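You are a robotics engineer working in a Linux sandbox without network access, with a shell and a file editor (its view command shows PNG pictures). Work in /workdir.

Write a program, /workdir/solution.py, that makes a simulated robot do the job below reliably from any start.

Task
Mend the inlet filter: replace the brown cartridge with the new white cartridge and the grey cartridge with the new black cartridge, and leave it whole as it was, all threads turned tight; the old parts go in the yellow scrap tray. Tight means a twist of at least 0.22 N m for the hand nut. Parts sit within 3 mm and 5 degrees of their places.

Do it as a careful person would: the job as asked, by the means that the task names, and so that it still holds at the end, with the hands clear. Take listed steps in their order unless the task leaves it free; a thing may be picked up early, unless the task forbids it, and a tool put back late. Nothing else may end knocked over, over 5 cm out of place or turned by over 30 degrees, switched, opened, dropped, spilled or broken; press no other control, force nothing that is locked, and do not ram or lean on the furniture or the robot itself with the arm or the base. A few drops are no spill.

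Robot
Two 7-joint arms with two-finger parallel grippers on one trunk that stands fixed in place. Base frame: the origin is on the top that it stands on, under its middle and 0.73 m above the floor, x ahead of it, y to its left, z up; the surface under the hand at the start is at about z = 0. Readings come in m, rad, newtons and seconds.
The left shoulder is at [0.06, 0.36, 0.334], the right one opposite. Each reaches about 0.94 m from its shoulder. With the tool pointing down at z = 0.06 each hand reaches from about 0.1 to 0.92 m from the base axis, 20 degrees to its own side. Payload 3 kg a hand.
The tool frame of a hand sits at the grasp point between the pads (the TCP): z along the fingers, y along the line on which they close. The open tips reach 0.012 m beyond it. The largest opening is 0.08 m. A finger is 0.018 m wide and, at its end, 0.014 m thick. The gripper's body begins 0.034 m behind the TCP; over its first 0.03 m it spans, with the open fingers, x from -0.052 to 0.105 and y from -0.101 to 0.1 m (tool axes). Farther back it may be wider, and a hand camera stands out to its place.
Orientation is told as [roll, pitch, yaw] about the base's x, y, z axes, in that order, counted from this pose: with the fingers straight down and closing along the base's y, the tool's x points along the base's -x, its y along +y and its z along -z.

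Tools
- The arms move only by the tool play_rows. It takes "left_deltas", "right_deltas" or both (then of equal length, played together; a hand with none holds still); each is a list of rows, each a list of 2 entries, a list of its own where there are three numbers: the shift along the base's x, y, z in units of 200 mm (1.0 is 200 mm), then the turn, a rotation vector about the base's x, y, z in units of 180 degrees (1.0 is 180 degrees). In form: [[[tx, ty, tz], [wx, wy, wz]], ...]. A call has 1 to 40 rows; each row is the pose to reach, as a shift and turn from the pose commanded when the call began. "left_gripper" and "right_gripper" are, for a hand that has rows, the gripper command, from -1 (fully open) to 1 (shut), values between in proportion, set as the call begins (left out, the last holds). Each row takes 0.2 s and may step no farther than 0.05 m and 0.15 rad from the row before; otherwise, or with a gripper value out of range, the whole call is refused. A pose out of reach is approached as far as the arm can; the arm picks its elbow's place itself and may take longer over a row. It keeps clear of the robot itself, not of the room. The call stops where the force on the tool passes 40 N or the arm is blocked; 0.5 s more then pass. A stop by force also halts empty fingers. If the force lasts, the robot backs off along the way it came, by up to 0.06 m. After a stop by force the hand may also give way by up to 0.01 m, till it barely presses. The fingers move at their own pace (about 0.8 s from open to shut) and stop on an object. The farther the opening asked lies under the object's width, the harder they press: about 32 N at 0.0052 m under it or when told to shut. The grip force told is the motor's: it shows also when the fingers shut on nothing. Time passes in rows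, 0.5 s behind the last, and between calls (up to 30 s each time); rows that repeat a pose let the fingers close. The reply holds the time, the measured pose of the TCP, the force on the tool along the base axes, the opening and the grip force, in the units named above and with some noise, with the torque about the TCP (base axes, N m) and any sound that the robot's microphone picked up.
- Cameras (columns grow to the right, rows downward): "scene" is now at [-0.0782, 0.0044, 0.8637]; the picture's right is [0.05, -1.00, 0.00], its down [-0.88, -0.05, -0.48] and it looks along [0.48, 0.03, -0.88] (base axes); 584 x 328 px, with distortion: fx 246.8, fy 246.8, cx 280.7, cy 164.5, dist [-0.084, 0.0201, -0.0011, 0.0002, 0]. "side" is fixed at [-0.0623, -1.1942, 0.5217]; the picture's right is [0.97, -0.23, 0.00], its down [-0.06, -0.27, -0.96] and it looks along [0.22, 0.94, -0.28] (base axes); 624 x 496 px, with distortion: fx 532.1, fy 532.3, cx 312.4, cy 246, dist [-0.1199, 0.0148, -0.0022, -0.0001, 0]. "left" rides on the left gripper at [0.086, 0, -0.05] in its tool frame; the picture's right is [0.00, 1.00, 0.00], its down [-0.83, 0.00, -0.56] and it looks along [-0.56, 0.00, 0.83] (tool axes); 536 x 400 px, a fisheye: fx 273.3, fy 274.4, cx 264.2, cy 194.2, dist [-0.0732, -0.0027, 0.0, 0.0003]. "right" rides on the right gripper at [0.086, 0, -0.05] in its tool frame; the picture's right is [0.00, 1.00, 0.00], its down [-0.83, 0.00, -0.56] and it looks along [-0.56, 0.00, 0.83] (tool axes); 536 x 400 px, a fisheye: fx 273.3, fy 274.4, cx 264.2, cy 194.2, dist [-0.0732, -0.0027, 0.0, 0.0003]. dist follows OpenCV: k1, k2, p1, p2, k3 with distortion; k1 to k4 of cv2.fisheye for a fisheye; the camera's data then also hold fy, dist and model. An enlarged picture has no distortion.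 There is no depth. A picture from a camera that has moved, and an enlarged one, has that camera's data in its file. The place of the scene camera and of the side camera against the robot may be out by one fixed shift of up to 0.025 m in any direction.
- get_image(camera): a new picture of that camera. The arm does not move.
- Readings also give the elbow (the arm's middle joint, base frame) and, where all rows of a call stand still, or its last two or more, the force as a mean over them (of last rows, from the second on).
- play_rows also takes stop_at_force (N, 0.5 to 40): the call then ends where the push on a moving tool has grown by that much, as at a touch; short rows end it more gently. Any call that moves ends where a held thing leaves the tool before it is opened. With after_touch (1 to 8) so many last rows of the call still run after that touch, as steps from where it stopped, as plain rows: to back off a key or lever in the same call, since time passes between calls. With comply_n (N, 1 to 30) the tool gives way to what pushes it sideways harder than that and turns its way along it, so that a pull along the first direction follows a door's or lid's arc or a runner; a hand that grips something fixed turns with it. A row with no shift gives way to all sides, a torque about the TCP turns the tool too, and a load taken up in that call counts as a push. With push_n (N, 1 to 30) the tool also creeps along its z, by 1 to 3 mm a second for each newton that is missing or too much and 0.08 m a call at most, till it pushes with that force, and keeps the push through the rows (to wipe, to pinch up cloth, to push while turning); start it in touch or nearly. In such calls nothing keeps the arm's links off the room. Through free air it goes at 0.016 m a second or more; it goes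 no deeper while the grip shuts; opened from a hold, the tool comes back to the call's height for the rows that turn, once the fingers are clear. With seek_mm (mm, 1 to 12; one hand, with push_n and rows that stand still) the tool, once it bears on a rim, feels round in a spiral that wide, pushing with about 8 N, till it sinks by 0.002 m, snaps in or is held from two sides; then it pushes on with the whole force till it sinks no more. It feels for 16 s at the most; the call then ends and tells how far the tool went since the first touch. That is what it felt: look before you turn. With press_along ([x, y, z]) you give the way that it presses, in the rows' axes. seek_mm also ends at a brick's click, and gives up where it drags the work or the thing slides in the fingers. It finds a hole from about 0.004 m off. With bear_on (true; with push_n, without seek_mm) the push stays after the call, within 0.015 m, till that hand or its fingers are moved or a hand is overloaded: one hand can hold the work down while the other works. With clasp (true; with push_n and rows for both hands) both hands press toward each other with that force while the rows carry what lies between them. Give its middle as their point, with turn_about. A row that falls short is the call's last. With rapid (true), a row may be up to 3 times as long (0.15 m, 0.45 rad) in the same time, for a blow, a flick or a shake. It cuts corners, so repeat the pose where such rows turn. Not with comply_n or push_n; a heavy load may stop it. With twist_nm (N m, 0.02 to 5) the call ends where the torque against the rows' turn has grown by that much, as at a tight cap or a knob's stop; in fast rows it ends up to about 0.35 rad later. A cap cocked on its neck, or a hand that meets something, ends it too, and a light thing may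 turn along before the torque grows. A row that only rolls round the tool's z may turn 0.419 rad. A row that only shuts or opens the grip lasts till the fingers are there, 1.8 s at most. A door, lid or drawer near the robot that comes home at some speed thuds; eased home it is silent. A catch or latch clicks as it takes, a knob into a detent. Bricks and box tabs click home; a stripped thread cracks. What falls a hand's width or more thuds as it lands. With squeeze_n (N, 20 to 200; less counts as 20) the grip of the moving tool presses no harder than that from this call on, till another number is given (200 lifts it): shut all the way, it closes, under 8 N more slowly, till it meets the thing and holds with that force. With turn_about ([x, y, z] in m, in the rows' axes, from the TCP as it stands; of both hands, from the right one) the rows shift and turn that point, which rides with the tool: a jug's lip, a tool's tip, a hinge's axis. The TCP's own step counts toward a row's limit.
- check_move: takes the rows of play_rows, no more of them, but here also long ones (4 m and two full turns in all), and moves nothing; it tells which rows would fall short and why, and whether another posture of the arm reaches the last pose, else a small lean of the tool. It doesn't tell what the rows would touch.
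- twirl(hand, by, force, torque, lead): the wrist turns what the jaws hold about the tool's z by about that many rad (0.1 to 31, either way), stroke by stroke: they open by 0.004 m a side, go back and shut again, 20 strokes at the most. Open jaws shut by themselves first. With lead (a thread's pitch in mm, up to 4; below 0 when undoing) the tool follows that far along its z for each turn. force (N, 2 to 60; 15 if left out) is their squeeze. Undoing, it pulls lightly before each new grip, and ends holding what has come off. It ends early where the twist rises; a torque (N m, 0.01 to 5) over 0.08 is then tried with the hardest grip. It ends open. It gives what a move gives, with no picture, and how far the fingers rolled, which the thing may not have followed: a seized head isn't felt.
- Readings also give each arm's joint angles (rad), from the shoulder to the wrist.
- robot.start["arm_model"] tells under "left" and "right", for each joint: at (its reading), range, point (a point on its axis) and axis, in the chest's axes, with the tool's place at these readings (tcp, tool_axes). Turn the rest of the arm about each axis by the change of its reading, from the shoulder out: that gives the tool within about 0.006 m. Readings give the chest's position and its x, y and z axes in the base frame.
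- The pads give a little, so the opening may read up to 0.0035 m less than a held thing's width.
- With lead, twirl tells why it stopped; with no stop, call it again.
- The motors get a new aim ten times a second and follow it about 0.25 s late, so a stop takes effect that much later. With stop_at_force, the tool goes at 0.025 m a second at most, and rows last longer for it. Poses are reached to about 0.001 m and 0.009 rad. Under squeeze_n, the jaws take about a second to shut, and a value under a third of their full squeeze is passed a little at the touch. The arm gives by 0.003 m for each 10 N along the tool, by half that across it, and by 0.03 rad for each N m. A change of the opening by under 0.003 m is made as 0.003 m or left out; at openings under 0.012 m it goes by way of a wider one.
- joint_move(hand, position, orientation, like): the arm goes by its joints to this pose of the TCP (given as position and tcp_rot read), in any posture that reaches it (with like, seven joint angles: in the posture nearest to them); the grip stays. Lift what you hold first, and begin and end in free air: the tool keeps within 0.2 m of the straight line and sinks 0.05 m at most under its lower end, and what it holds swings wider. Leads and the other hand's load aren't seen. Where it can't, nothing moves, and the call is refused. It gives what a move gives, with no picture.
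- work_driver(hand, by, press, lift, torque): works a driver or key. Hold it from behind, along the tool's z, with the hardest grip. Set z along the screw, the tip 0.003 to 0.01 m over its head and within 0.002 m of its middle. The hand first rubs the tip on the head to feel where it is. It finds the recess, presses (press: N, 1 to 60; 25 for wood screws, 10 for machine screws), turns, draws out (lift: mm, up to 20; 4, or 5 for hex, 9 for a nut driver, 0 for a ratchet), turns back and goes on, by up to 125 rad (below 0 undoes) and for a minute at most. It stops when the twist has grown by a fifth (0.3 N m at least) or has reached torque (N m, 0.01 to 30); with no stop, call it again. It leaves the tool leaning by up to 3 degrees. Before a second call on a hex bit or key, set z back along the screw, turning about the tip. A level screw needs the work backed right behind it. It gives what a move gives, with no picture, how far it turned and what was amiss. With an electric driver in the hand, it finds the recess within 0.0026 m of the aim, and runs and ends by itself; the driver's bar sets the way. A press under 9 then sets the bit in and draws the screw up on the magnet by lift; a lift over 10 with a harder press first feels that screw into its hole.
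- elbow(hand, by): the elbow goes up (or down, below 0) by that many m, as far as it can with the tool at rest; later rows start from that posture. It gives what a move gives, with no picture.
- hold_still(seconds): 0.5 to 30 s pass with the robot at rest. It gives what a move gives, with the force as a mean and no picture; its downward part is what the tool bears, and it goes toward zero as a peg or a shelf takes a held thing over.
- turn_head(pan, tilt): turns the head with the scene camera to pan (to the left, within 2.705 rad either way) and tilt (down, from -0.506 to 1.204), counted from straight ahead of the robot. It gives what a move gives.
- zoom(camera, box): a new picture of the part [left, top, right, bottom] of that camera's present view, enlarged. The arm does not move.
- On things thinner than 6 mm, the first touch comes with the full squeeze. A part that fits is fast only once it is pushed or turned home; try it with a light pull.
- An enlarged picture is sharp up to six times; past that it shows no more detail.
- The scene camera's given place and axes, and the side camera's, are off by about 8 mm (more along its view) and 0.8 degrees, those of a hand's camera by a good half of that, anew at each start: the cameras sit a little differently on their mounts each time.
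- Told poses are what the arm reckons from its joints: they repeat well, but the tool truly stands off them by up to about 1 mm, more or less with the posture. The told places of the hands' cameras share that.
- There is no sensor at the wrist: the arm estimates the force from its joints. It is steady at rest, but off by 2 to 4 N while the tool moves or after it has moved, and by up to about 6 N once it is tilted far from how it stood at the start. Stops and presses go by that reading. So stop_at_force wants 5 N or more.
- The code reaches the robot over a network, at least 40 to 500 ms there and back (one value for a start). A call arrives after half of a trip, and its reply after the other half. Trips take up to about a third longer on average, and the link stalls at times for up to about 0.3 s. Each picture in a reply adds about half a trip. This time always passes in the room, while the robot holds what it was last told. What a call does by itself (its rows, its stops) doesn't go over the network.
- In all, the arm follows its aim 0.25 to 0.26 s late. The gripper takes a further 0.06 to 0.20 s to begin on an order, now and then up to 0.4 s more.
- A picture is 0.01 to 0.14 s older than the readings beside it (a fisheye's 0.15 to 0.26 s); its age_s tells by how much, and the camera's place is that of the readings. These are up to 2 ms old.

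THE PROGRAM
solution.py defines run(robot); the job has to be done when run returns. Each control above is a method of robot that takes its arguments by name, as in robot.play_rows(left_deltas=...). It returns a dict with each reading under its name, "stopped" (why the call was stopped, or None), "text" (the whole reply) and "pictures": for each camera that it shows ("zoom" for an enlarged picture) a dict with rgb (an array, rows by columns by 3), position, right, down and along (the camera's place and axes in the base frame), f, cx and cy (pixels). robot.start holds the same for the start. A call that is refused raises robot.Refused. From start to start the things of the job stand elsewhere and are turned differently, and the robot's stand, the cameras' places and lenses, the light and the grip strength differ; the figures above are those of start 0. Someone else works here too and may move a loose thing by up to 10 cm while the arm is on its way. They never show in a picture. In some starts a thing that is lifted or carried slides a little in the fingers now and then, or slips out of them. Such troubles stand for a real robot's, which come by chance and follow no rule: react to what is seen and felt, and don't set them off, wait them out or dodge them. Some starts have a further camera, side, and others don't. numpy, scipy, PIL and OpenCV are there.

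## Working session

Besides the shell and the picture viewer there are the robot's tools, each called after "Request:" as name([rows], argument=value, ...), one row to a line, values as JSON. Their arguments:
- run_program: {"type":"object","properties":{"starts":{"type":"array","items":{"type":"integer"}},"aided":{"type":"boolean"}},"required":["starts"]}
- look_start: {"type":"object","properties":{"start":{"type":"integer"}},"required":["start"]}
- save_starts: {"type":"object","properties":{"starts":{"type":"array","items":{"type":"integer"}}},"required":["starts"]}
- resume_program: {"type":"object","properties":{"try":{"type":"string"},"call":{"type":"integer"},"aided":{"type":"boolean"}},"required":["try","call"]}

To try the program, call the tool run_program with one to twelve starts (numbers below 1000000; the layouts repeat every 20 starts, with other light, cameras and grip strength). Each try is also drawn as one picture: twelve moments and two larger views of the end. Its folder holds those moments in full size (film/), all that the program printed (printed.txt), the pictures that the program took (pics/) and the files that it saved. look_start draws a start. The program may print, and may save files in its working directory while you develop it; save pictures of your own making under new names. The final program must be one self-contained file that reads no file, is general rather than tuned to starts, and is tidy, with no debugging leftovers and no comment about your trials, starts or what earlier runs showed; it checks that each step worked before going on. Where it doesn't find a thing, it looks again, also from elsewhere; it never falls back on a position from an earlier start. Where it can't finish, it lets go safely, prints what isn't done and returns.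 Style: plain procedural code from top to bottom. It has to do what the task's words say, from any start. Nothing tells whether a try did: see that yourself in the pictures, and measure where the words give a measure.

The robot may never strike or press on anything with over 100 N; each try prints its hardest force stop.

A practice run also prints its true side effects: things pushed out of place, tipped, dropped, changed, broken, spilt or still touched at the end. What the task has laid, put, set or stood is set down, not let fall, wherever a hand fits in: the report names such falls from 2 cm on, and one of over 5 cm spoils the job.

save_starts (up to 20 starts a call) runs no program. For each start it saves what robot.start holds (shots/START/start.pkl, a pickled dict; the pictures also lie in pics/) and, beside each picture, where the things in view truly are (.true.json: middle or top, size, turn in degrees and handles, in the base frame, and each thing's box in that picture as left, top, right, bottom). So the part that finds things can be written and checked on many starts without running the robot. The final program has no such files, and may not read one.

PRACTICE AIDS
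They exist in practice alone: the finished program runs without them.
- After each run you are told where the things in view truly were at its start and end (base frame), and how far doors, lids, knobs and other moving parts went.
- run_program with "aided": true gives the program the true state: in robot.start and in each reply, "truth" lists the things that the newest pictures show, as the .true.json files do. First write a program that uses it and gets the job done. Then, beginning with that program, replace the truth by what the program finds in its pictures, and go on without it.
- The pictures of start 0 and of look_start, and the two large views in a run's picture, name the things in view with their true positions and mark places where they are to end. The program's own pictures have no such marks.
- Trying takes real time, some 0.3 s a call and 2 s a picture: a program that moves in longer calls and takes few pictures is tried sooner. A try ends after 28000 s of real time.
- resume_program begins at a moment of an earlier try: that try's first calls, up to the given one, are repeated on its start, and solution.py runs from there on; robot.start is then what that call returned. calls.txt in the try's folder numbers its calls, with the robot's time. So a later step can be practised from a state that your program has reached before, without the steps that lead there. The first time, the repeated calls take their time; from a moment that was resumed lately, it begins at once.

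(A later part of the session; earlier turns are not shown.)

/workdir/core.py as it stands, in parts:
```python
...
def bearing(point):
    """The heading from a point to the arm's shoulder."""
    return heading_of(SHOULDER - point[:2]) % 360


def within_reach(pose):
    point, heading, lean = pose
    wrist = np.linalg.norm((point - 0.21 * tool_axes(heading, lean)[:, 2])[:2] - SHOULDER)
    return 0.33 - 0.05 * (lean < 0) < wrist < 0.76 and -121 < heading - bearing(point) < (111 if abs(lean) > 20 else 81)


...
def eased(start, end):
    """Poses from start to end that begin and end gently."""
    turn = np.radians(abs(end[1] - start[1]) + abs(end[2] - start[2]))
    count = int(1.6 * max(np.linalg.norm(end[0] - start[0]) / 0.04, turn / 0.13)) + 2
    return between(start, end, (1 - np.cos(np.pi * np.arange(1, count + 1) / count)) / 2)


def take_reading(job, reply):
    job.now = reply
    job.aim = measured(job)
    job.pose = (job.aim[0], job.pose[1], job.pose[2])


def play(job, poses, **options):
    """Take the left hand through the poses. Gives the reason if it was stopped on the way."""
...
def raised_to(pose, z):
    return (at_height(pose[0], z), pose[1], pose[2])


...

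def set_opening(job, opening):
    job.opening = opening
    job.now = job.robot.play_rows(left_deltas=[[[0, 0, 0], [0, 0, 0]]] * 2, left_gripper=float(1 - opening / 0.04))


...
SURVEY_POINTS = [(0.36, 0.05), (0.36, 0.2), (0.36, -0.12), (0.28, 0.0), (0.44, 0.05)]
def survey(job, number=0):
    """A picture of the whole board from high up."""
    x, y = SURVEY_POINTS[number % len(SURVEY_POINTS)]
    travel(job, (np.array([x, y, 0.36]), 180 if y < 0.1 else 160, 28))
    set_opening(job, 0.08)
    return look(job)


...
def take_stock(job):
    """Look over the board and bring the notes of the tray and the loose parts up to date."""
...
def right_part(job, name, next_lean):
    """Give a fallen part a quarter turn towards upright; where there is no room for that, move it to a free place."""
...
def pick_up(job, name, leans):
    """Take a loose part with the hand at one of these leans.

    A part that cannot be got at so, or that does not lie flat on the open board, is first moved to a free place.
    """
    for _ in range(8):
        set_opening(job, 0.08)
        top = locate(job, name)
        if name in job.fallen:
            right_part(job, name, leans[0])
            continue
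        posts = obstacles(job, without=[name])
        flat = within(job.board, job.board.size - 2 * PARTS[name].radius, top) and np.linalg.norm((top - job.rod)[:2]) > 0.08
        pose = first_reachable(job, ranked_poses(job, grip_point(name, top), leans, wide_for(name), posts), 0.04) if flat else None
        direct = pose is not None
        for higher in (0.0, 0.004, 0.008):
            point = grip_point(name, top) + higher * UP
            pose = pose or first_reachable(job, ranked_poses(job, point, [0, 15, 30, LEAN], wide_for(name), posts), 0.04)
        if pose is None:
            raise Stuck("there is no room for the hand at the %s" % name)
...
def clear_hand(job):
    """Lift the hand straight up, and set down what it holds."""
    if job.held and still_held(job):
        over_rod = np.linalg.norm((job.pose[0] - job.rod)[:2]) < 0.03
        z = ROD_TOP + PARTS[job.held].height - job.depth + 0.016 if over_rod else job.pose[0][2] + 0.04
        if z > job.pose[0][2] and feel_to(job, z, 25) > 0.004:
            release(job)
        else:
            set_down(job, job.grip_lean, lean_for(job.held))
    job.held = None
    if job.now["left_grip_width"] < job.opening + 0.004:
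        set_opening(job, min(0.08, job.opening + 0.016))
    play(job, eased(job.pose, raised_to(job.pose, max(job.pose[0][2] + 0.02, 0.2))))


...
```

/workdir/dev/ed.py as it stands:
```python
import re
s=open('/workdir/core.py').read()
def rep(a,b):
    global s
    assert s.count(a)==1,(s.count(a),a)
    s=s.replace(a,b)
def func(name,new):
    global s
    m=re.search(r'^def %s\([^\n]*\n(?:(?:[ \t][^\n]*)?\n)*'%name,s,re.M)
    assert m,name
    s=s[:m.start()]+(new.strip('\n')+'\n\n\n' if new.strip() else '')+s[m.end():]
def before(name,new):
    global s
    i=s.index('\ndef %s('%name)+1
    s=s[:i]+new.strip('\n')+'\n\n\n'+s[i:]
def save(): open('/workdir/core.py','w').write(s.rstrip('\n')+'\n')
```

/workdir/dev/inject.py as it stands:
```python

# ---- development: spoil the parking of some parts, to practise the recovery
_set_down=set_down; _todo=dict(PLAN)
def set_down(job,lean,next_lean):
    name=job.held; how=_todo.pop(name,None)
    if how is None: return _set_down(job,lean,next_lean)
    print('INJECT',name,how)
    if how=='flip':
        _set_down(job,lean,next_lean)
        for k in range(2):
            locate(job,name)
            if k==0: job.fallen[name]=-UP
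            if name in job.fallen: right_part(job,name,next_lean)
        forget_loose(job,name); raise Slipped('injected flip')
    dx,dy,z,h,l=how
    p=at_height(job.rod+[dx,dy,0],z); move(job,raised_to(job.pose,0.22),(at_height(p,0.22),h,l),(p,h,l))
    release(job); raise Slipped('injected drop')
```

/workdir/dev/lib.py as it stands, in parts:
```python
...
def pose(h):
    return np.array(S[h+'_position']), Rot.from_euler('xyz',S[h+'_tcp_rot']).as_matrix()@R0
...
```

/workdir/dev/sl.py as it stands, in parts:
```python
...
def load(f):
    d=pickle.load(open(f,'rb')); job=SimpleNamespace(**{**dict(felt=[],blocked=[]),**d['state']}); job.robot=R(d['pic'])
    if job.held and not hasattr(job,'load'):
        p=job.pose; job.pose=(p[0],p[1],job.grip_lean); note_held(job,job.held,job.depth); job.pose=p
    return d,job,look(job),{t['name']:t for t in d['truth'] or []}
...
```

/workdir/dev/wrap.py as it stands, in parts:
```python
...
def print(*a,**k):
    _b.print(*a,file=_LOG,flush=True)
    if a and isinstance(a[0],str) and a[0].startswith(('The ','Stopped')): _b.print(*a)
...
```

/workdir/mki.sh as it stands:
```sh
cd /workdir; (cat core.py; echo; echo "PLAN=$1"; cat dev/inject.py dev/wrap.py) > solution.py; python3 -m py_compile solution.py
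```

Request:
run_program(starts=[2], aided=true)

```text
start 2: the program ran to its end; ended at 389 s after 94 calls; force stops 0; side effects: none; picture: runs/025_start2/film.png
truly, at the start (base frame, m): white cartridge middle [0.41, 0.274, 0.023], turned 36.0 degrees; black cartridge middle [0.313, 0.285, 0.023], turned 103.0 degrees; strainer disc middle [0.272, -0.025, 0.097], turned -90.0 degrees; orange cartridge middle [0.272, -0.025, 0.113], turned -90.0 degrees; clear sleeve middle [0.272, -0.025, 0.085], turned -90.0 degrees; filter lid middle [0.272, -0.025, 0.133], turned -90.0 degrees; hand nut middle [0.272, -0.025, 0.153], turned -90.0 degrees; brown cartridge middle [0.272, -0.025, 0.057], turned -90.0 degrees; grey cartridge middle [0.272, -0.025, 0.079], turned -90.0 degrees; scrap tray top [0.342, -0.245, 0.016], turned -90.0 degrees; filter leaflet middle [0.544, -0.006, 0.133], turned -90.0 degrees; yellow scrap tray middle [0.342, -0.245, 0.023], turned -90.0 degrees; blue handkerchief middle [0.801, 0.353, 0.071], its own corners [[0.741, 0.231, 0.071], [0.918, 0.29, 0.071], [0.86, 0.469, 0.071], [0.683, 0.41, 0.071]], 100% lying open; small yellow t-shirt middle [0.357, 0.479, 0.028], its own corners (two of the hem, then the upper outer ends) [[0.294, 0.497, 0.002], [0.323, 0.41, 0.002], [0.353, 0.383, 0.001], [0.313, 0.561, 0.001]], the middle of its top edge [0.457, 0.458, 0.002], 20% lying open
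truly, at the end (base frame, m): white cartridge middle [0.41, 0.274, 0.023], turned 36.0 degrees; black cartridge middle [0.313, 0.285, 0.023], turned 103.0 degrees; strainer disc middle [0.272, -0.025, 0.097], turned -90.0 degrees; orange cartridge middle [0.272, -0.025, 0.113], turned -90.0 degrees; clear sleeve middle [0.272, -0.025, 0.085], turned -89.0 degrees; filter lid middle [0.272, -0.025, 0.133], turned -89.0 degrees; hand nut middle [0.3, 0.134, 0.023], turned -44.0 degrees; brown cartridge middle [0.272, -0.025, 0.057], turned -90.0 degrees; grey cartridge middle [0.272, -0.025, 0.079], turned -90.0 degrees; scrap tray top [0.342, -0.245, 0.016], turned -90.0 degrees; filter head middle [0.272, -0.025, 0.084], turned -90.0 degrees; grey work board middle [0.272, -0.025, 0.011], turned -90.0 degrees; filter leaflet middle [0.544, -0.006, 0.133], turned -90.0 degrees; small yellow t-shirt middle [0.357, 0.479, 0.028], its own corners (two of the hem, then the upper outer ends) [[0.294, 0.497, 0.002], [0.323, 0.41, 0.002], [0.353, 0.383, 0.001], [0.313, 0.561, 0.001]], the middle of its top edge [0.457, 0.458, 0.002], 20% lying open; yellow scrap tray middle [0.342, -0.245, 0.023], turned -90.0 degrees
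The hand nut: injected flip. Trying again.
The hand nut: the arm fell short. Trying again.
The hand nut: the arm fell short. Trying again.
The hand nut: the arm fell short. Trying again.
The hand nut: the arm fell short. Trying again.
The hand nut: the arm fell short. Trying again.
The hand nut: the arm fell short. Trying again.
The hand nut: the arm fell short. Trying again.
Stopped: the hand nut could not be brought to the board. Not done: hand nut to the board.
```

```bash
cd /workdir && sed -n '/INJECT/,$p' runs/025_start2/log.txt | grep -v "twirl\|white\|black\|tray" | cut -c1-200 | sed -n 8,30p; ls runs/025_start2/*.pkl | tail -3; python3 - <<'E'
import pickle,glob,numpy as np
for f in sorted(glob.glob('runs/025_start2/s*.pkl'))[-3:]:
    s=pickle.load(open(f,'rb'))['state']; print(f,s['pose'],s['now']['left_joint angles'],s['now']['left_elbow'])
print(pickle.load(open('shots/0/start.pkl','rb'))['arm_model']['left']['range'])
E
```

```text
   grip hand nut 292.3 [0.3006, 0.1074, 0.0282] 0.0334 35.7
   park hand nut [0.299 0.157 0.03 ] (50, 52)
   carry [58, 58, 55] [90, 74, 50]
      #53 picture by look_closely
        true hand nut [301. 158.  29.  90.] was [300. 107.  23.   0.]
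   spot lying hand nut 0.02 [0.302 0.159 0.028] 50 0.87
   right hand nut [0.305  0.1625 0.0305] (np.float64(230.0), 52) [0.64278761 0.76604444 0.        ] -30
   grip hand nut 331.5 [0.3052, 0.1621, 0.0302] 0.0331 35.4
   park hand nut [0.3   0.134 0.03 ] (220, -30)
   carry [60, 60, 55] [230, 226, 220]
The hand nut: injected flip. Trying again.
The hand nut: the arm fell short. Trying again.
The hand nut: the arm fell short. Trying again.
The hand nut: the arm fell short. Trying again.
The hand nut: the arm fell short. Trying again.
The hand nut: the arm fell short. Trying again.
The hand nut: the arm fell short. Trying again.
The hand nut: the arm fell short. Trying again.
Stopped: the hand nut could not be brought to the board. Not done: hand nut to the board.
cpu 13.483863538
runs/025_start2/s023.pkl
runs/025_start2/s038.pkl
runs/025_start2/s053.pkl
runs/025_start2/s023.pkl (array([0.36, 0.05, 0.36]), np.float64(180.0), np.float64(28.0)) [0.347, -0.14, 0.302, 2.122, 0.325, 1.564, 0.565] [0.0839, 0.3248, 0.6581]
runs/025_start2/s038.pkl (array([0.31335812, 0.11819799, 0.079     ]), np.float64(220.0), np.float64(50.0)) [-0.141, 0.295, 0.572, 2.611, 0.824, 0.899, 0.417] [0.2228, 0.3379, 0.6162]
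runs/025_start2/s053.pkl (array([0.30508509, 0.14402284, 0.09      ]), np.float64(100.0), np.float64(50.0)) [1.745, 0.449, -0.785, 2.433, -0.086, 1.176, -0.452] [0.0846, 0.1631, 0.593]
[[-2.86234, 2.86234], [-1.72788, 1.72788], [-2.86234, 2.86234], [0.10472, 3.03687], [-2.86234, 2.86234], [-0.57596, 3.12414], [-3.64774, 2.07694]]
```

View /workdir/runs/025_start2/film.png

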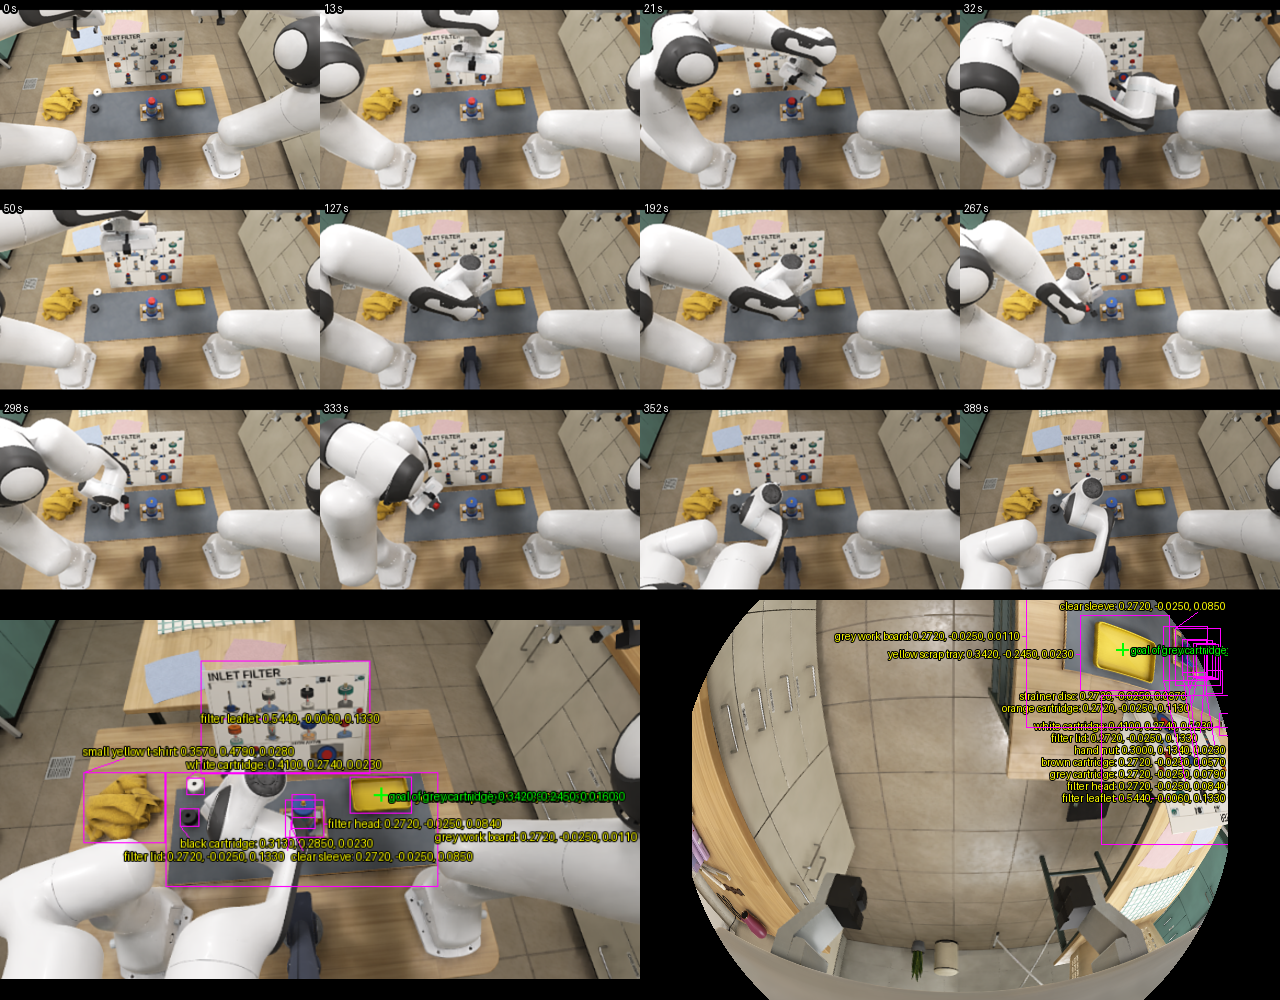

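```bash
cd /workdir && python3 - <<'E'
import pickle,glob,numpy as np
np.set_printoptions(precision=2,suppress=True,linewidth=170)
Q=[];S=[]
for f in sorted(glob.glob('runs/02[01]*/s*.pkl')):
    d=pickle.load(open(f,'rb')); (S if d['by'][1]=='survey' else Q).append(d['state']['now']['left_joint angles'])
for A in (Q,S): print(np.percentile(np.array(A),[0,2,50,98,100],axis=0))
print([np.round(pickle.load(open('shots/%d/start.pkl'%k,'rb'))['left_joint angles'],1)[:3].tolist() for k in range(8)])
E
python3 - <<'E'
exec(open('/workdir/dev/ed.py').read())
before('set_opening','''
def unwind(job):
    """The elbow strays as the hand turns to and fro; from high up, bring the arm back to its first posture."""
    posture = job.robot.start["left_joint angles"]
    play(job, eased(job.pose, raised_to(job.pose, 0.42)))
    if job.pose[0][2] > 0.28:
        job.pose = (np.array([0.38, 0.1, 0.45]), 180, 0)
        take_reading(job, job.robot.joint_move(hand="left", position=job.pose[0].tolist(), orientation=[0, 0, 0], like=posture))
        print("   unwound", job.now["left_position"], job.now["left_tcp_rot"], job.now["left_joint angles"])


def has_strayed(job):
    return np.abs(np.subtract(job.now["left_joint angles"], job.robot.start["left_joint angles"])[[0, 2]]).max() > 1.5
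''')
rep("""    x, y = SURVEY_POINTS[number % len(SURVEY_POINTS)]
""","""    x, y = SURVEY_POINTS[number % len(SURVEY_POINTS)]
    if has_strayed(job):
        unwind(job)
""")
rep("    play(job, eased(job.pose, raised_to(job.pose, max(job.pose[0][2] + 0.02, 0.2))))\n","    unwind(job)\n")
rep("""            right_part(job, name, leans[0])
""","""            right_part(job, name, leans[0])
            take_stock(job)
""")
rep("return 0.33 - 0.05 * (lean < 0) < wrist < 0.76 and -121 < heading - bearing(point) < (111 if abs(lean) > 20 else 81)","return 0.33 - 0.03 * (lean < 0) < wrist < 0.76 and -121 < heading - bearing(point) < (111 if lean > 20 else 81)")
save()
E
sh mki.sh "{NUT:'flip',LID:'flip',SLEEVE:(0.0,-0.12,0.2,120,-20),ORANGE:(0.04,0.2,0.06,150,-25)}"
```

```text
[[-0.57 -0.13 -0.11  1.03 -1.67  0.19 -1.68]
 [-0.04 -0.01  0.06  1.16 -1.31  0.42 -0.64]
 [ 0.55  0.45  0.47  1.99 -0.25  1.6   0.08]
 [ 0.93  1.08  1.08  2.78  1.01  1.84  1.17]
 [ 1.09  1.4   1.68  2.88  1.4   2.01  1.35]]
[[-1.57 -0.41  0.1   2.1   0.1   1.51 -0.09]
 [-1.47 -0.35  0.22  2.11  0.1   1.51  0.03]
 [ 0.29 -0.14  0.34  2.12  0.33  1.56  0.56]
 [ 0.43  0.22  2.2   2.31  0.48  1.67  0.72]
 [ 0.56  0.24  2.29  2.31  0.52  1.68  0.75]]
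[[0.3, -0.1, 0.1], [0.1, -0.3, 0.1], [0.1, -0.2, 0.1], [0.2, 0.2, 0.1], [-0.0, -0.3, 0.1], [0.1, -0.1, 0.1], [0.0, -0.0, 0.0], [0.2, -0.3, 0.1]]
```

Request:
run_program(starts=[2], aided=true)

```text
start 2: the program ran to its end; ended at 576 s after 151 calls; force stops 0; side effects: none; picture: runs/026_start2/film.png
truly, at the start (base frame, m): white cartridge middle [0.41, 0.274, 0.023], turned 36.0 degrees; black cartridge middle [0.313, 0.285, 0.023], turned 103.0 degrees; strainer disc middle [0.272, -0.025, 0.097], turned -90.0 degrees; orange cartridge middle [0.272, -0.025, 0.113], turned -90.0 degrees; clear sleeve middle [0.272, -0.025, 0.085], turned -90.0 degrees; filter lid middle [0.272, -0.025, 0.133], turned -90.0 degrees; hand nut middle [0.272, -0.025, 0.153], turned -90.0 degrees; brown cartridge middle [0.272, -0.025, 0.057], turned -90.0 degrees; grey cartridge middle [0.272, -0.025, 0.079], turned -90.0 degrees; scrap tray top [0.342, -0.245, 0.016], turned -90.0 degrees; filter leaflet middle [0.544, -0.006, 0.133], turned -90.0 degrees; yellow scrap tray middle [0.342, -0.245, 0.023], turned -90.0 degrees; blue handkerchief middle [0.801, 0.353, 0.071], its own corners [[0.741, 0.231, 0.071], [0.918, 0.29, 0.071], [0.86, 0.469, 0.071], [0.683, 0.41, 0.071]], 100% lying open; small yellow t-shirt middle [0.357, 0.479, 0.028], its own corners (two of the hem, then the upper outer ends) [[0.294, 0.497, 0.002], [0.323, 0.41, 0.002], [0.353, 0.383, 0.001], [0.313, 0.561, 0.001]], the middle of its top edge [0.457, 0.458, 0.002], 20% lying open
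truly, at the end (base frame, m): white cartridge middle [0.41, 0.274, 0.023], turned 36.0 degrees; black cartridge middle [0.313, 0.285, 0.023], turned 103.0 degrees; strainer disc middle [0.272, -0.025, 0.097], turned -90.0 degrees; orange cartridge middle [0.272, -0.025, 0.113], turned -90.0 degrees; clear sleeve middle [0.272, -0.025, 0.085], turned -89.0 degrees; filter lid middle [0.272, -0.025, 0.133], turned -89.0 degrees; hand nut middle [0.275, 0.109, 0.023], turned -53.0 degrees; brown cartridge middle [0.272, -0.025, 0.057], turned -90.0 degrees; grey cartridge middle [0.272, -0.025, 0.079], turned -90.0 degrees; scrap tray top [0.342, -0.245, 0.016], turned -90.0 degrees; filter leaflet middle [0.544, -0.006, 0.133], turned -90.0 degrees; filter head middle [0.272, -0.025, 0.084], turned -90.0 degrees
The hand nut: injected flip. Trying again.
CRASH ~~~^^^^^^^^^^^
  File "solution.py", line 354, in route
    return [start, end, goal]
            ^^^^^
UnboundLocalError: cannot access local variable 'start' where it is not associated with a value
```

```bash
cd /workdir && wc -l core.py && cat core.py | sed -n 1,520p
```

```text
1393 core.py
"""Mend the inlet filter with the left arm.

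The parts are threaded on a tall rod, so they are gripped with the tool leaning: the hand then
passes beside the rod and its camera looks straight down on the part. Only the nut is worked
with the tool upright. A hand pose is (point, heading, lean): the heading is the way the camera
side faces and the fingers lean, in degrees from the base's x. Lengths are in metres.
"""
from types import SimpleNamespace

import cv2
import numpy as np
from scipy.ndimage import gaussian_filter1d
from scipy.optimize import least_squares, minimize
from scipy.spatial.transform import Rotation

UP = np.array([0.0, 0.0, 1.0])
TOOL_AT_REST = np.diag([-1.0, 1.0, -1.0])
SHOULDER = np.array([0.06, 0.36])
CAMERA_IN_TOOL = np.array([0.086, 0.0, -0.05])
ROBOT_POSTS = [(0.06, 0.36, 0.09, 0.6), (0.06, -0.36, 0.09, 0.6), (0.0, 0.0, 0.055, 0.9)]

BOARD_TOP = 0.012
ROD_TOP, ROD_SHOULDER = 0.156, 0.141
TRAY_SIZE, TRAY_FLOOR, TRAY_RIM = np.array([0.16, 0.10]), 0.016, 0.034
PITCH_MM, LEAST_RUN_DOWN = 1.5, 32.0
RUN_DOWN_TORQUE, TIGHT_TORQUE = 0.3, 0.45
LEAN = 50
QUARTER_TURN = {-30: 52, 52: -30}

# Radius, height, height of the top face in the whole filter, depth of the grip under that face,
# and the ranges of brightness, red/green and blue/green (logarithms, against the board's grey).
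NUT, LID, SLEEVE = "hand nut", "filter lid", "clear sleeve"
ORANGE, STRAINER = "orange cartridge", "strainer disc"
GREY, BROWN, BLACK, WHITE = "grey cartridge", "brown cartridge", "black cartridge", "white cartridge"
PARTS = {name: SimpleNamespace(radius=radius, height=height, seat=seat, depth=depth, colour=np.array(colour))
         for name, radius, height, seat, depth, colour in [
    (NUT, 0.0165, 0.022, 0.164, 0.006, [(-2.0, 0.7), (0.55, 3.0), (-0.45, 0.3)]),
    (LID, 0.0275, 0.018, 0.142, -0.0025, [(-1.8, 0.55), (-1.5, -0.1), (0.18, 1.5)]),
    (SLEEVE, 0.0275, 0.090, 0.130, 0.005, [(-0.6, 0.8), (-0.15, 0.3), (-0.45, 0.15)]),
    (ORANGE, 0.0225, 0.020, 0.123, 0.003, [(-1.5, 0.7), (0.16, 1.5), (-3.0, -0.4)]),
    (STRAINER, 0.0225, 0.013, 0.103, -0.0025, [(-1.6, 0.7), (-3.0, -0.14), (-0.4, 0.15)]),
    (GREY, 0.0225, 0.022, 0.090, 0.003, [(-0.25, 0.7), (-0.14, 0.14), (-0.25, 0.12)]),
    (BROWN, 0.0225, 0.022, 0.068, 0.001, [(-1.5, 0.45), (0.25, 0.9), (-0.95, -0.22)]),
    (BLACK, 0.0225, 0.022, 0.090, 0.003, [(-2.0, -0.08), (-0.12, 0.17), (-0.2, 0.12)]),
    (WHITE, 0.0225, 0.022, 0.068, 0.001, [(0.33, 2.0), (-0.14, 0.13), (-0.2, 0.1)])]}
TRAY_COLOUR = np.array([(-1.5, 0.8), (-0.05, 0.36), (-4.0, -0.65)])
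PAPER_COLOUR = np.array([(0.12, 2.0), (-0.12, 0.13), (-0.2, 0.1)])
BOARD_COLOUR = np.array([(-0.6, 0.3), (-0.09, 0.09), (-0.12, 0.12)])


class Slipped(Exception):
    """The step went wrong in a way that a fresh look and another try can mend."""


class Stuck(Exception):
    """The job cannot be finished."""


# ---------------------------------------------------------------- geometry

def direction(degrees):
    return np.array([np.cos(np.radians(degrees)), np.sin(np.radians(degrees)), 0.0])


def at_height(point, z):
    return np.array([point[0], point[1], z])


def tool_axes(heading, lean):
    return Rotation.from_euler("yz", [lean, heading - 180], degrees=True).as_matrix() @ TOOL_AT_REST


def circle(centre, radius, count=24):
    return np.array([centre + radius * direction(a) for a in np.arange(count) * 360 / count])


def rectangle(centre, angle, size):
    along, across = direction(angle) * size[0] / 2, direction(angle + 90) * size[1] / 2
    return np.array([centre + along + across, centre - along + across, centre - along - across, centre + along - across])


def rims(name, centre, axis=UP):
    """Points round both ends of a part."""
    part = PARTS[name]
    ring = circle(np.zeros(3), part.radius, 12)[:, :2] @ np.linalg.svd(axis[None])[2][1:]
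    return np.vstack([centre + ring + end * part.height / 2 * axis for end in (1, -1)])


def half_height(name, axis):
    """How far a part reaches under its middle."""
    return PARTS[name].height / 2 * abs(axis[2]) + PARTS[name].radius * np.linalg.norm(axis[:2])


def on_its_side(axis):
    return abs(axis[2]) < 0.5


def heading_of(vector):
    return np.degrees(np.arctan2(vector[1], vector[0]))


def outline(corners, gap=0.012):
    """Points along the edges of a closed polygon."""
    corners = np.array(corners, float)
    return np.vstack([np.linspace(a, b, int(np.linalg.norm(b - a) / gap) + 1, endpoint=False)
                      for a, b in zip(corners, np.roll(corners, -1, axis=0))])


def slab(x, y, z):
    return outline([(x[0], y[0], z), (x[1], y[0], z), (x[1], y[1], z), (x[0], y[1], z)])


def finger_points(opening, side):
    inner, outer = side * opening / 2, side * (opening / 2 + 0.014)
    return np.vstack([slab((-0.009, 0.009), (inner, outer), 0.011), slab((-0.009, 0.009), (inner, outer), -0.009),
                      slab((-0.011, 0.011), (outer, outer + side * 0.013), -0.025),
                      slab((-0.011, 0.011), (outer, outer + side * 0.013), -0.036)])


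PALM = np.vstack([slab((-0.022, 0.022), (-0.102, 0.102), -0.036), slab((-0.03, 0.03), (-0.104, 0.104), -0.06),
                  slab((-0.032, 0.032), (-0.11, 0.11), -0.1)])
HAND_BODY = np.vstack(
    [PALM, slab((-0.052, -0.03), (-0.04, 0.04), -0.047), slab((-0.052, -0.03), (-0.04, 0.04), -0.087)]
    + [outline([(0.106, y, -0.07), (0.091, y, -0.049), (0.072, y, -0.062), (0.032, y, -0.085)]) for y in (-0.013, 0, 0.013)]
    + [circle(z * UP, 0.05, 16) for z in np.arange(-0.11, -0.3, -0.02)])


def hand_points(pose, opening):
    local = np.vstack([HAND_BODY, finger_points(opening, 1), finger_points(opening, -1)])
    return pose[0] + local @ tool_axes(pose[1], pose[2]).T


def bearing(point):
    """The heading from a point to the arm's shoulder."""
    return heading_of(SHOULDER - point[:2]) % 360


def within_reach(pose):
    point, heading, lean = pose
    wrist = np.linalg.norm((point - 0.21 * tool_axes(heading, lean)[:, 2])[:2] - SHOULDER)
    return 0.33 - 0.03 * (lean < 0) < wrist < 0.76 and -121 < heading - bearing(point) < (111 if lean > 20 else 81)


# ---------------------------------------------------------------- what is in the hand's way

def within(patch, size, point):
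    """Whether a point is over the board or the tray, taken to have this size."""
    along, across = ((point - patch.centre) @ direction(patch.angle + turn) for turn in (0, 90))
    return abs(along) < size[0] / 2 and abs(across) < size[1] / 2


def in_tray(job, point):
    return job.tray is not None and within(job.tray, TRAY_SIZE - 0.02, point)


def floor_at(job, point):
    if in_tray(job, point):
        return TRAY_FLOOR
    return BOARD_TOP if within(job.board, job.board.size, point) else 0.0


def obstacles(job, without=()):
    """Everything on the bench as upright posts: x, y, radius, top."""
    posts = ROBOT_POSTS + job.felt
    if job.rod is not None:
        x, y = job.rod[:2]
        posts += [(x, y, 0.014, ROD_TOP), (x, y, 0.031, 0.046), (x, y, 0.075, 0.021)]
        posts += [(*(job.rod + s * 0.04 * direction(job.board.angle + 90))[:2], 0.016, 0.038) for s in (-1, 1)]
        posts += [(x, y, PARTS[name].radius, PARTS[name].seat) for name in job.stack if name not in without]
    if job.tray is not None:
        rim = outline(rectangle(job.tray.centre, job.tray.angle, TRAY_SIZE - 0.004), 0.008)
        posts += [(p[0], p[1], 0.003, TRAY_RIM) for p in rim]
    posts += [(*top[:2], PARTS[name].radius, top[2]) for name, top in job.loose.items() if name not in without]
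    return np.array(posts)


def gaps_to_posts(points, posts):
    aside = np.hypot(points[..., :1] - posts[:, 0], points[..., 1:2] - posts[:, 1]) - posts[:, 2]
    above = points[..., 2:] - posts[:, 3]
    return np.where((aside > 0) & (above > 0), np.hypot(aside, above), np.maximum(aside, above)).min(-1)


def gap_to_posts(points, posts):
    return gaps_to_posts(points, posts).min()


def gap_to_leaflet(job, points):
    """The leaflet leans back from a line behind the board."""
    if job.board is None:
        return np.ones(len(points))
    ahead = (points - job.board.centre) @ direction(job.board.angle)
    aside = (points - job.board.centre) @ direction(job.board.angle + 90)
    foot, right, left = job.leaflet
    return np.max([0.9 * (foot + 0.47 * points[..., 2] - ahead), right - aside, aside - left, points[..., 2] - 0.275], axis=0)


def clearance(job, points, posts):
    return min(gap_to_posts(points, posts), gap_to_leaflet(job, points).min())


def column_points(pose, opening):
    """The hand at a pose and on its way straight down to it."""
    points = hand_points(pose, opening)
    return np.vstack([points, points + 0.02 * UP])


def past_the_ends(job, points):
    """Whether the hand would reach low over the bench beside the board, where other things lie."""
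    aside = np.abs((points - job.board.centre) @ direction(job.board.angle + 90))
    return bool(np.any((aside > job.board.size[1] / 2 + 0.015) & (points[:, 2] < 0.085)))


def ranked_poses(job, point, leans, opening, posts, enough=0.016, headings=range(-20, 300, 10)):
    """Poses at a point that leave the hand room, as (merit, pose), the best first."""
    found = []
    for lean in leans:
        for heading in headings:
            pose = (point, heading, lean)
            if not within_reach(pose) or any(np.linalg.norm((point - failed[0])[:2]) < 0.03 and abs(heading - failed[1]) < 25
                                             for failed in job.blocked):
                continue
            points = column_points(pose, opening)
            gap = clearance(job, points, posts)
            if gap > 0.004 and points[:, 2].min() > floor_at(job, point):
                near_robot = max(0.0, 0.05 - gap_to_posts(points, np.array(ROBOT_POSTS)))
                merit = min(gap, enough) - 0.008 * past_the_ends(job, points) - 0.5 * near_robot
                found.append((merit - 2e-5 * abs(heading - bearing(point)) - 1e-4 * abs(lean - leans[0]), pose))
    return sorted(found, key=lambda entry: -entry[0])


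# ---------------------------------------------------------------- moving

def measured(job, hand="left"):
    axes = Rotation.from_euler("xyz", job.now[hand + "_tcp_rot"]).as_matrix() @ TOOL_AT_REST
    return np.array(job.now[hand + "_position"]), axes


def rows_from(start, targets):
    return [[((point - start[0]) / 0.2).tolist(), (Rotation.from_matrix(axes @ start[1].T).as_rotvec() / np.pi).tolist()]
            for point, axes in targets]


def between(start, end, shares):
    return [tuple(a + (b - a) * share for a, b in zip(start, end)) for share in shares]


def eased(start, end):
    """Poses from start to end that begin and end gently."""
    turn = np.radians(abs(end[1] - start[1]) + abs(end[2] - start[2]))
    count = int(1.6 * max(np.linalg.norm(end[0] - start[0]) / 0.04, turn / 0.13)) + 2
    return between(start, end, (1 - np.cos(np.pi * np.arange(1, count + 1) / count)) / 2)


def take_reading(job, reply):
    job.now = reply
    job.aim = measured(job)
    job.pose = (job.aim[0], job.pose[1], job.pose[2])


def play(job, poses, **options):
    """Take the left hand through the poses. Gives the reason if it was stopped on the way."""
    for first in range(0, len(poses), 40):
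        part = poses[first:first + 40]
        targets = [(pose[0], tool_axes(pose[1], pose[2])) for pose in part]
        job.now = job.robot.play_rows(left_deltas=rows_from(job.aim, targets), **options)
        point, axes = measured(job)
        if job.now["stopped"] or "push_n" in options or np.linalg.norm(point - targets[-1][0]) > 0.004:
            misses = [np.linalg.norm(p - point) + 0.1 * np.linalg.norm(a - axes) for p, a in targets]
            job.pose = part[int(np.argmin(misses))]
            take_reading(job, job.now)
            if job.held and ("left the tool" in job.now["text"] or not still_held(job)):
                raise Slipped("it left the fingers")
            return job.now["stopped"] or (None if "push_n" in options else "the arm fell short")
        # The pose that the arm was told is followed here and kept true to the readings.
        drift = Rotation.from_matrix(axes @ targets[-1][1].T).as_rotvec()
        job.aim = (targets[-1][0] + 0.15 * (point - targets[-1][0]), Rotation.from_rotvec(0.15 * drift).as_matrix() @ targets[-1][1])
        job.pose = part[-1]
    if job.held and not still_held(job):
        raise Slipped("it left the fingers")
    return None


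def move(job, *goals):
    poses, start = [], job.pose
    for goal in goals:
        poses += eased(start, goal)
        start = goal
    stopped = play(job, poses + poses[-1:])
    if stopped:
        job.blocked.append(goals[-1])
        raise Slipped(stopped)


def shifted(pose, shift):
    return (pose[0] + shift, pose[1], pose[2])


def raised_to(pose, z):
    return (at_height(pose[0], z), pose[1], pose[2])


def feel_to(job, z, force=8.0):
    """Move straight up or down to a height, slowly at the end, and give the way left if it meets something.

    The force reading is rough, so a touch counts when it stops the hand twice at one height.
    """
    goal, left = raised_to(job.pose, z), np.inf
    for _ in range(8):
        length = max(abs(z - job.pose[0][2]), 1e-4)
        slow = min(length, 0.006)
        way = np.r_[np.linspace(0, length - slow, int((length - slow) / 0.005) + 2)[1:], np.linspace(length - slow, length, 5)[1:]]
        if not play(job, between(job.pose, goal, way / length), stop_at_force=force):
            return 0.0
        before, left = left, abs(job.pose[0][2] - z)
        if left < 0.002 or before - left < 0.0015:
            break
    return left


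def held_place(job, pose):
    """The middle and the axis of the held part with the hand at a pose."""
    axes = tool_axes(pose[1], pose[2])
    return pose[0] + axes @ job.load[0], axes @ job.load[1]


def held_points(job, pose):
    return rims(job.held, *held_place(job, pose))


def carried_points(job, pose):
    points = hand_points(pose, job.opening)
    return points if job.held is None else np.vstack([points, held_points(job, pose)])


def route(job, goal):
    """The corners of a way to the goal: up, across as low as is safe, and down. A load is also kept low by slanting."""
    posts = obstacles(job)[len(ROBOT_POSTS):]

    def room(pose):
        return clearance(job, carried_points(job, pose), posts) if len(posts) else 1.0

    def clear(start, end, needed):
        return all(room(pose) > needed for pose in between(start, end, np.linspace(0, 1, 2 * len(eased(start, end)))))

    slants = [(0.6, 1), (0.3, 1)] if goal[0][2] > job.pose[0][2] else [(0, 0.4), (0, 0.7)]
    for z in np.arange(max(job.pose[0][2], goal[0][2]), 0.45, 0.015):
        start, end = raised_to(job.pose, z), raised_to(goal, z)
        if clear(start, end, min(0.012, max(0.004, min(room(start), room(end)) - 0.002))):
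            break
    for shares in slants if job.held else []:
        first, last = between(start, end, shares)
        if (clear(job.pose, first, 0.014) if shares[0] else clear(last, goal, 0.014)):
            return [first, last, goal]
    return [start, end, goal]


def reachable(job, goals):
    poses, start = [], job.pose
    for goal in goals:
        poses += between(start, goal, np.arange(1, 7) / 6)
        start = goal
    targets = [(pose[0], tool_axes(pose[1], pose[2])) for pose in poses]
    return "fall short" not in job.robot.check_move(left_deltas=rows_from(job.aim, targets))["text"]


def travel(job, goal):
    legs, last = [], job.pose
    for leg in route(job, goal):
        if leg is goal or np.linalg.norm(leg[0] - last[0]) > 0.002 or leg[1:] != last[1:]:
            legs.append(leg)
            last = leg
    if job.held: print('   carry', [int(p[0][2] * 1000) for p in [job.pose] + legs], [round(p[1]) for p in [job.pose] + legs])
    move(job, *legs)


def first_reachable(job, ranked, hover):
    """The best of the ranked poses that the arm can get to by way of a point above it."""
    for _, pose in ranked[:10]:
        if reachable(job, route(job, shifted(pose, hover * UP)) + [pose]):
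            return pose
    return None


def unwind(job):
    """The elbow strays as the hand turns to and fro; from high up, bring the arm back to its first posture."""
    posture = job.robot.start["left_joint angles"]
    play(job, eased(job.pose, raised_to(job.pose, 0.42)))
    if job.pose[0][2] > 0.28:
        job.pose = (np.array([0.38, 0.1, 0.45]), 180, 0)
        take_reading(job, job.robot.joint_move(hand="left", position=job.pose[0].tolist(), orientation=[0, 0, 0], like=posture))
        print("   unwound", job.now["left_position"], job.now["left_tcp_rot"], job.now["left_joint angles"])


def has_strayed(job):
    return np.abs(np.subtract(job.now["left_joint angles"], job.robot.start["left_joint angles"])[[0, 2]]).max() > 1.5


def set_opening(job, opening):
    job.opening = opening
    job.now = job.robot.play_rows(left_deltas=[[[0, 0, 0], [0, 0, 0]]] * 2, left_gripper=float(1 - opening / 0.04))


def still_held(job):
    return job.now["left_grip_width"] > job.opening - 0.006


def note_held(job, name, centre, axis=UP):
    axes, offset = tool_axes(job.pose[1], job.pose[2]), centre - measured(job)[0]
    job.held, job.load, job.grip_lean = name, (offset @ axes, axis @ axes), job.pose[2]
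    job.depth = offset[2] + PARTS[name].height / 2


def grip(job, name, centre, axis=UP):
    job.now = job.robot.play_rows(left_deltas=[[[0, 0, 0], [0, 0, 0]]] * 4, left_gripper=1.0, squeeze_n=35)
    job.opening = job.now["left_grip_width"]
    by_its_ends = abs(axis @ job.aim[1][:, 1]) > 0.7
    if abs(job.opening - (PARTS[name].height if by_its_ends else 2 * PARTS[name].radius)) > 0.004:
        raise Slipped("the fingers did not close on it")
    note_held(job, name, centre, axis)
    print("   grip", name, job.now["time"], job.now["left_position"], job.opening, job.now["left_grip_force"])


def release(job, room=0.016):
    job.held = None
    set_opening(job, min(0.08, job.opening + room))


# ---------------------------------------------------------------- seeing

def mounted(picture, mount):
    """A picture with the camera's place corrected by the shift and turn of its mount."""
    axes = np.array([picture["right"], picture["down"], picture["along"]], float).T
    return dict(picture, at=np.array(picture["position"], float) + axes @ mount[:3],
                axes=axes @ Rotation.from_rotvec(mount[3:]).as_matrix())


def to_pixels(view, points):
    local = (points - view["at"]) @ view["axes"]
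    off = np.hypot(local[..., 0], local[..., 1]) + 1e-12
    angle = np.arctan2(off, local[..., 2])
    scale = angle * (1 + sum(k * angle ** (2 * i + 2) for i, k in enumerate(view["dist"]))) / off
    return np.stack([view["cx"] + view["f"] * scale * local[..., 0], view["cy"] + view["fy"] * scale * local[..., 1]], -1)


def sample(view, points, layer="rgb"):
    pixels = to_pixels(view, points).astype(np.float32)
    return cv2.remap(view[layer].astype(np.float32), pixels[..., 0], pixels[..., 1], cv2.INTER_LINEAR)


def paint(mask, view, points, value):
    hull = cv2.convexHull(np.round(to_pixels(view, points) * 16).astype(np.int32))
    cv2.fillConvexPoly(mask, hull, value, shift=4)


def look(job):
    """A picture from the left hand, with a mask of what the hand itself leaves free."""
    view = mounted(job.robot.get_image(camera="left")["pictures"]["left"], job.mount)
    rows, columns = np.indices(view["rgb"].shape[:2])
    free = (np.hypot(columns - view["cx"], rows - view["cy"]) < 0.93 * view["f"]).astype(np.uint8)
    point, axes = measured(job)
    for side in (1, -1):
        paint(free, view, point + finger_points(job.now["left_grip_width"], side) @ axes.T, 0)
    for y in np.arange(-0.11, 0.11, 0.02):
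        paint(free, view, point + slab((-0.03, 0.024), (y, y + 0.02), -0.036) @ axes.T, 0)
        paint(free, view, point + outline([(0.024, y, -0.036), (0.024, y + 0.02, -0.036), (0.03, y + 0.02, -0.09), (0.03, y, -0.09)]) @ axes.T, 0)
    if job.held:
        paint(free, view, held_points(job, job.pose), 0)
    view["free"] = cv2.erode(free, np.ones((7, 7), np.uint8))
    if job.board is not None:
        board = job.board
        edge = outline(rectangle(np.zeros(3), board.angle, board.size), 0.01)
        spots = np.array([board.centre + edge * share for share in (0.9, 0.72, 0.54, 0.36)])
        seen = sample(view, spots)[sample(view, spots, "free") > 0.99]
        if len(seen) > 20:
            job.grey = np.median(seen, axis=0)
    view["grey"] = job.grey
    return view


def tints(view, colours):
    """Brightness, red/green and blue/green against the board's grey, as logarithms."""
    logs = np.log((colours + 4) / (view["grey"] + 4))
    return np.stack([logs.mean(-1), logs[..., 0] - logs[..., 1], logs[..., 2] - logs[..., 1]], -1)


def matches(view, colours, ranges):
    values = tints(view, colours)
    return np.all((values > ranges[:, 0]) & (values < ranges[:, 1]), axis=-1)


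def grid(centre, half_x, half_y, cell):
    x, y = np.meshgrid(np.arange(-half_x, half_x, cell), np.arange(-half_y, half_y, cell), indexing="ij")
    return centre + np.stack([x, y, 0 * x], -1)


def blobs(mask):
    """The connected patches of a mask, the largest first."""
    count, labels, stats, _ = cv2.connectedComponentsWithStats(cv2.morphologyEx(mask.astype(np.uint8), cv2.MORPH_OPEN, np.ones((3, 3))))
    return [labels == 1 + k for k in np.argsort(-stats[1:count, cv2.CC_STAT_AREA])[:8]]


def box_round(points):
    """Middle, angle of the short side and (short, long) size of the smallest box round level points."""
    (x, y), (a, b), angle = cv2.minAreaRect((points[:, :2] * 1000).astype(np.float32))
    angle += 0 if a < b else 90
    return np.array([x / 1000, y / 1000, points[0, 2]]), (angle + 90) % 180 - 90, np.array(sorted([a, b])) / 1000


def fit_rim(view, centre, radius, reach=0.005, grow=0.0015):
    """Fit a level circle to the edges near the given one: centre, radius, share that fits, edge points."""
    centre = np.array(centre, float)
    spokes = circle(np.zeros(3), 1.0, 120)
    terms, each = np.c_[spokes[:, :2], np.ones(120)], np.arange(120)
    pixel = np.linalg.norm(centre - view["at"]) / view["f"]
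    step = pixel / 3
    for reach, grow in ((reach, grow), (2 * pixel, min(grow, pixel))):
        half = int((1.5 * reach + grow) / step) + 12
        strip = sample(view, centre + (radius + step * np.arange(-half, half + 1))[None, :, None] * spokes[:, None, :])
        edge = np.linalg.norm(gaussian_filter1d(np.log(strip + 30), 2.0, axis=1, order=1), axis=2)
        shifts, growths = (np.linspace(-span, span, 2 * int(span / pixel + 1.5) + 1) for span in (reach, grow))
```

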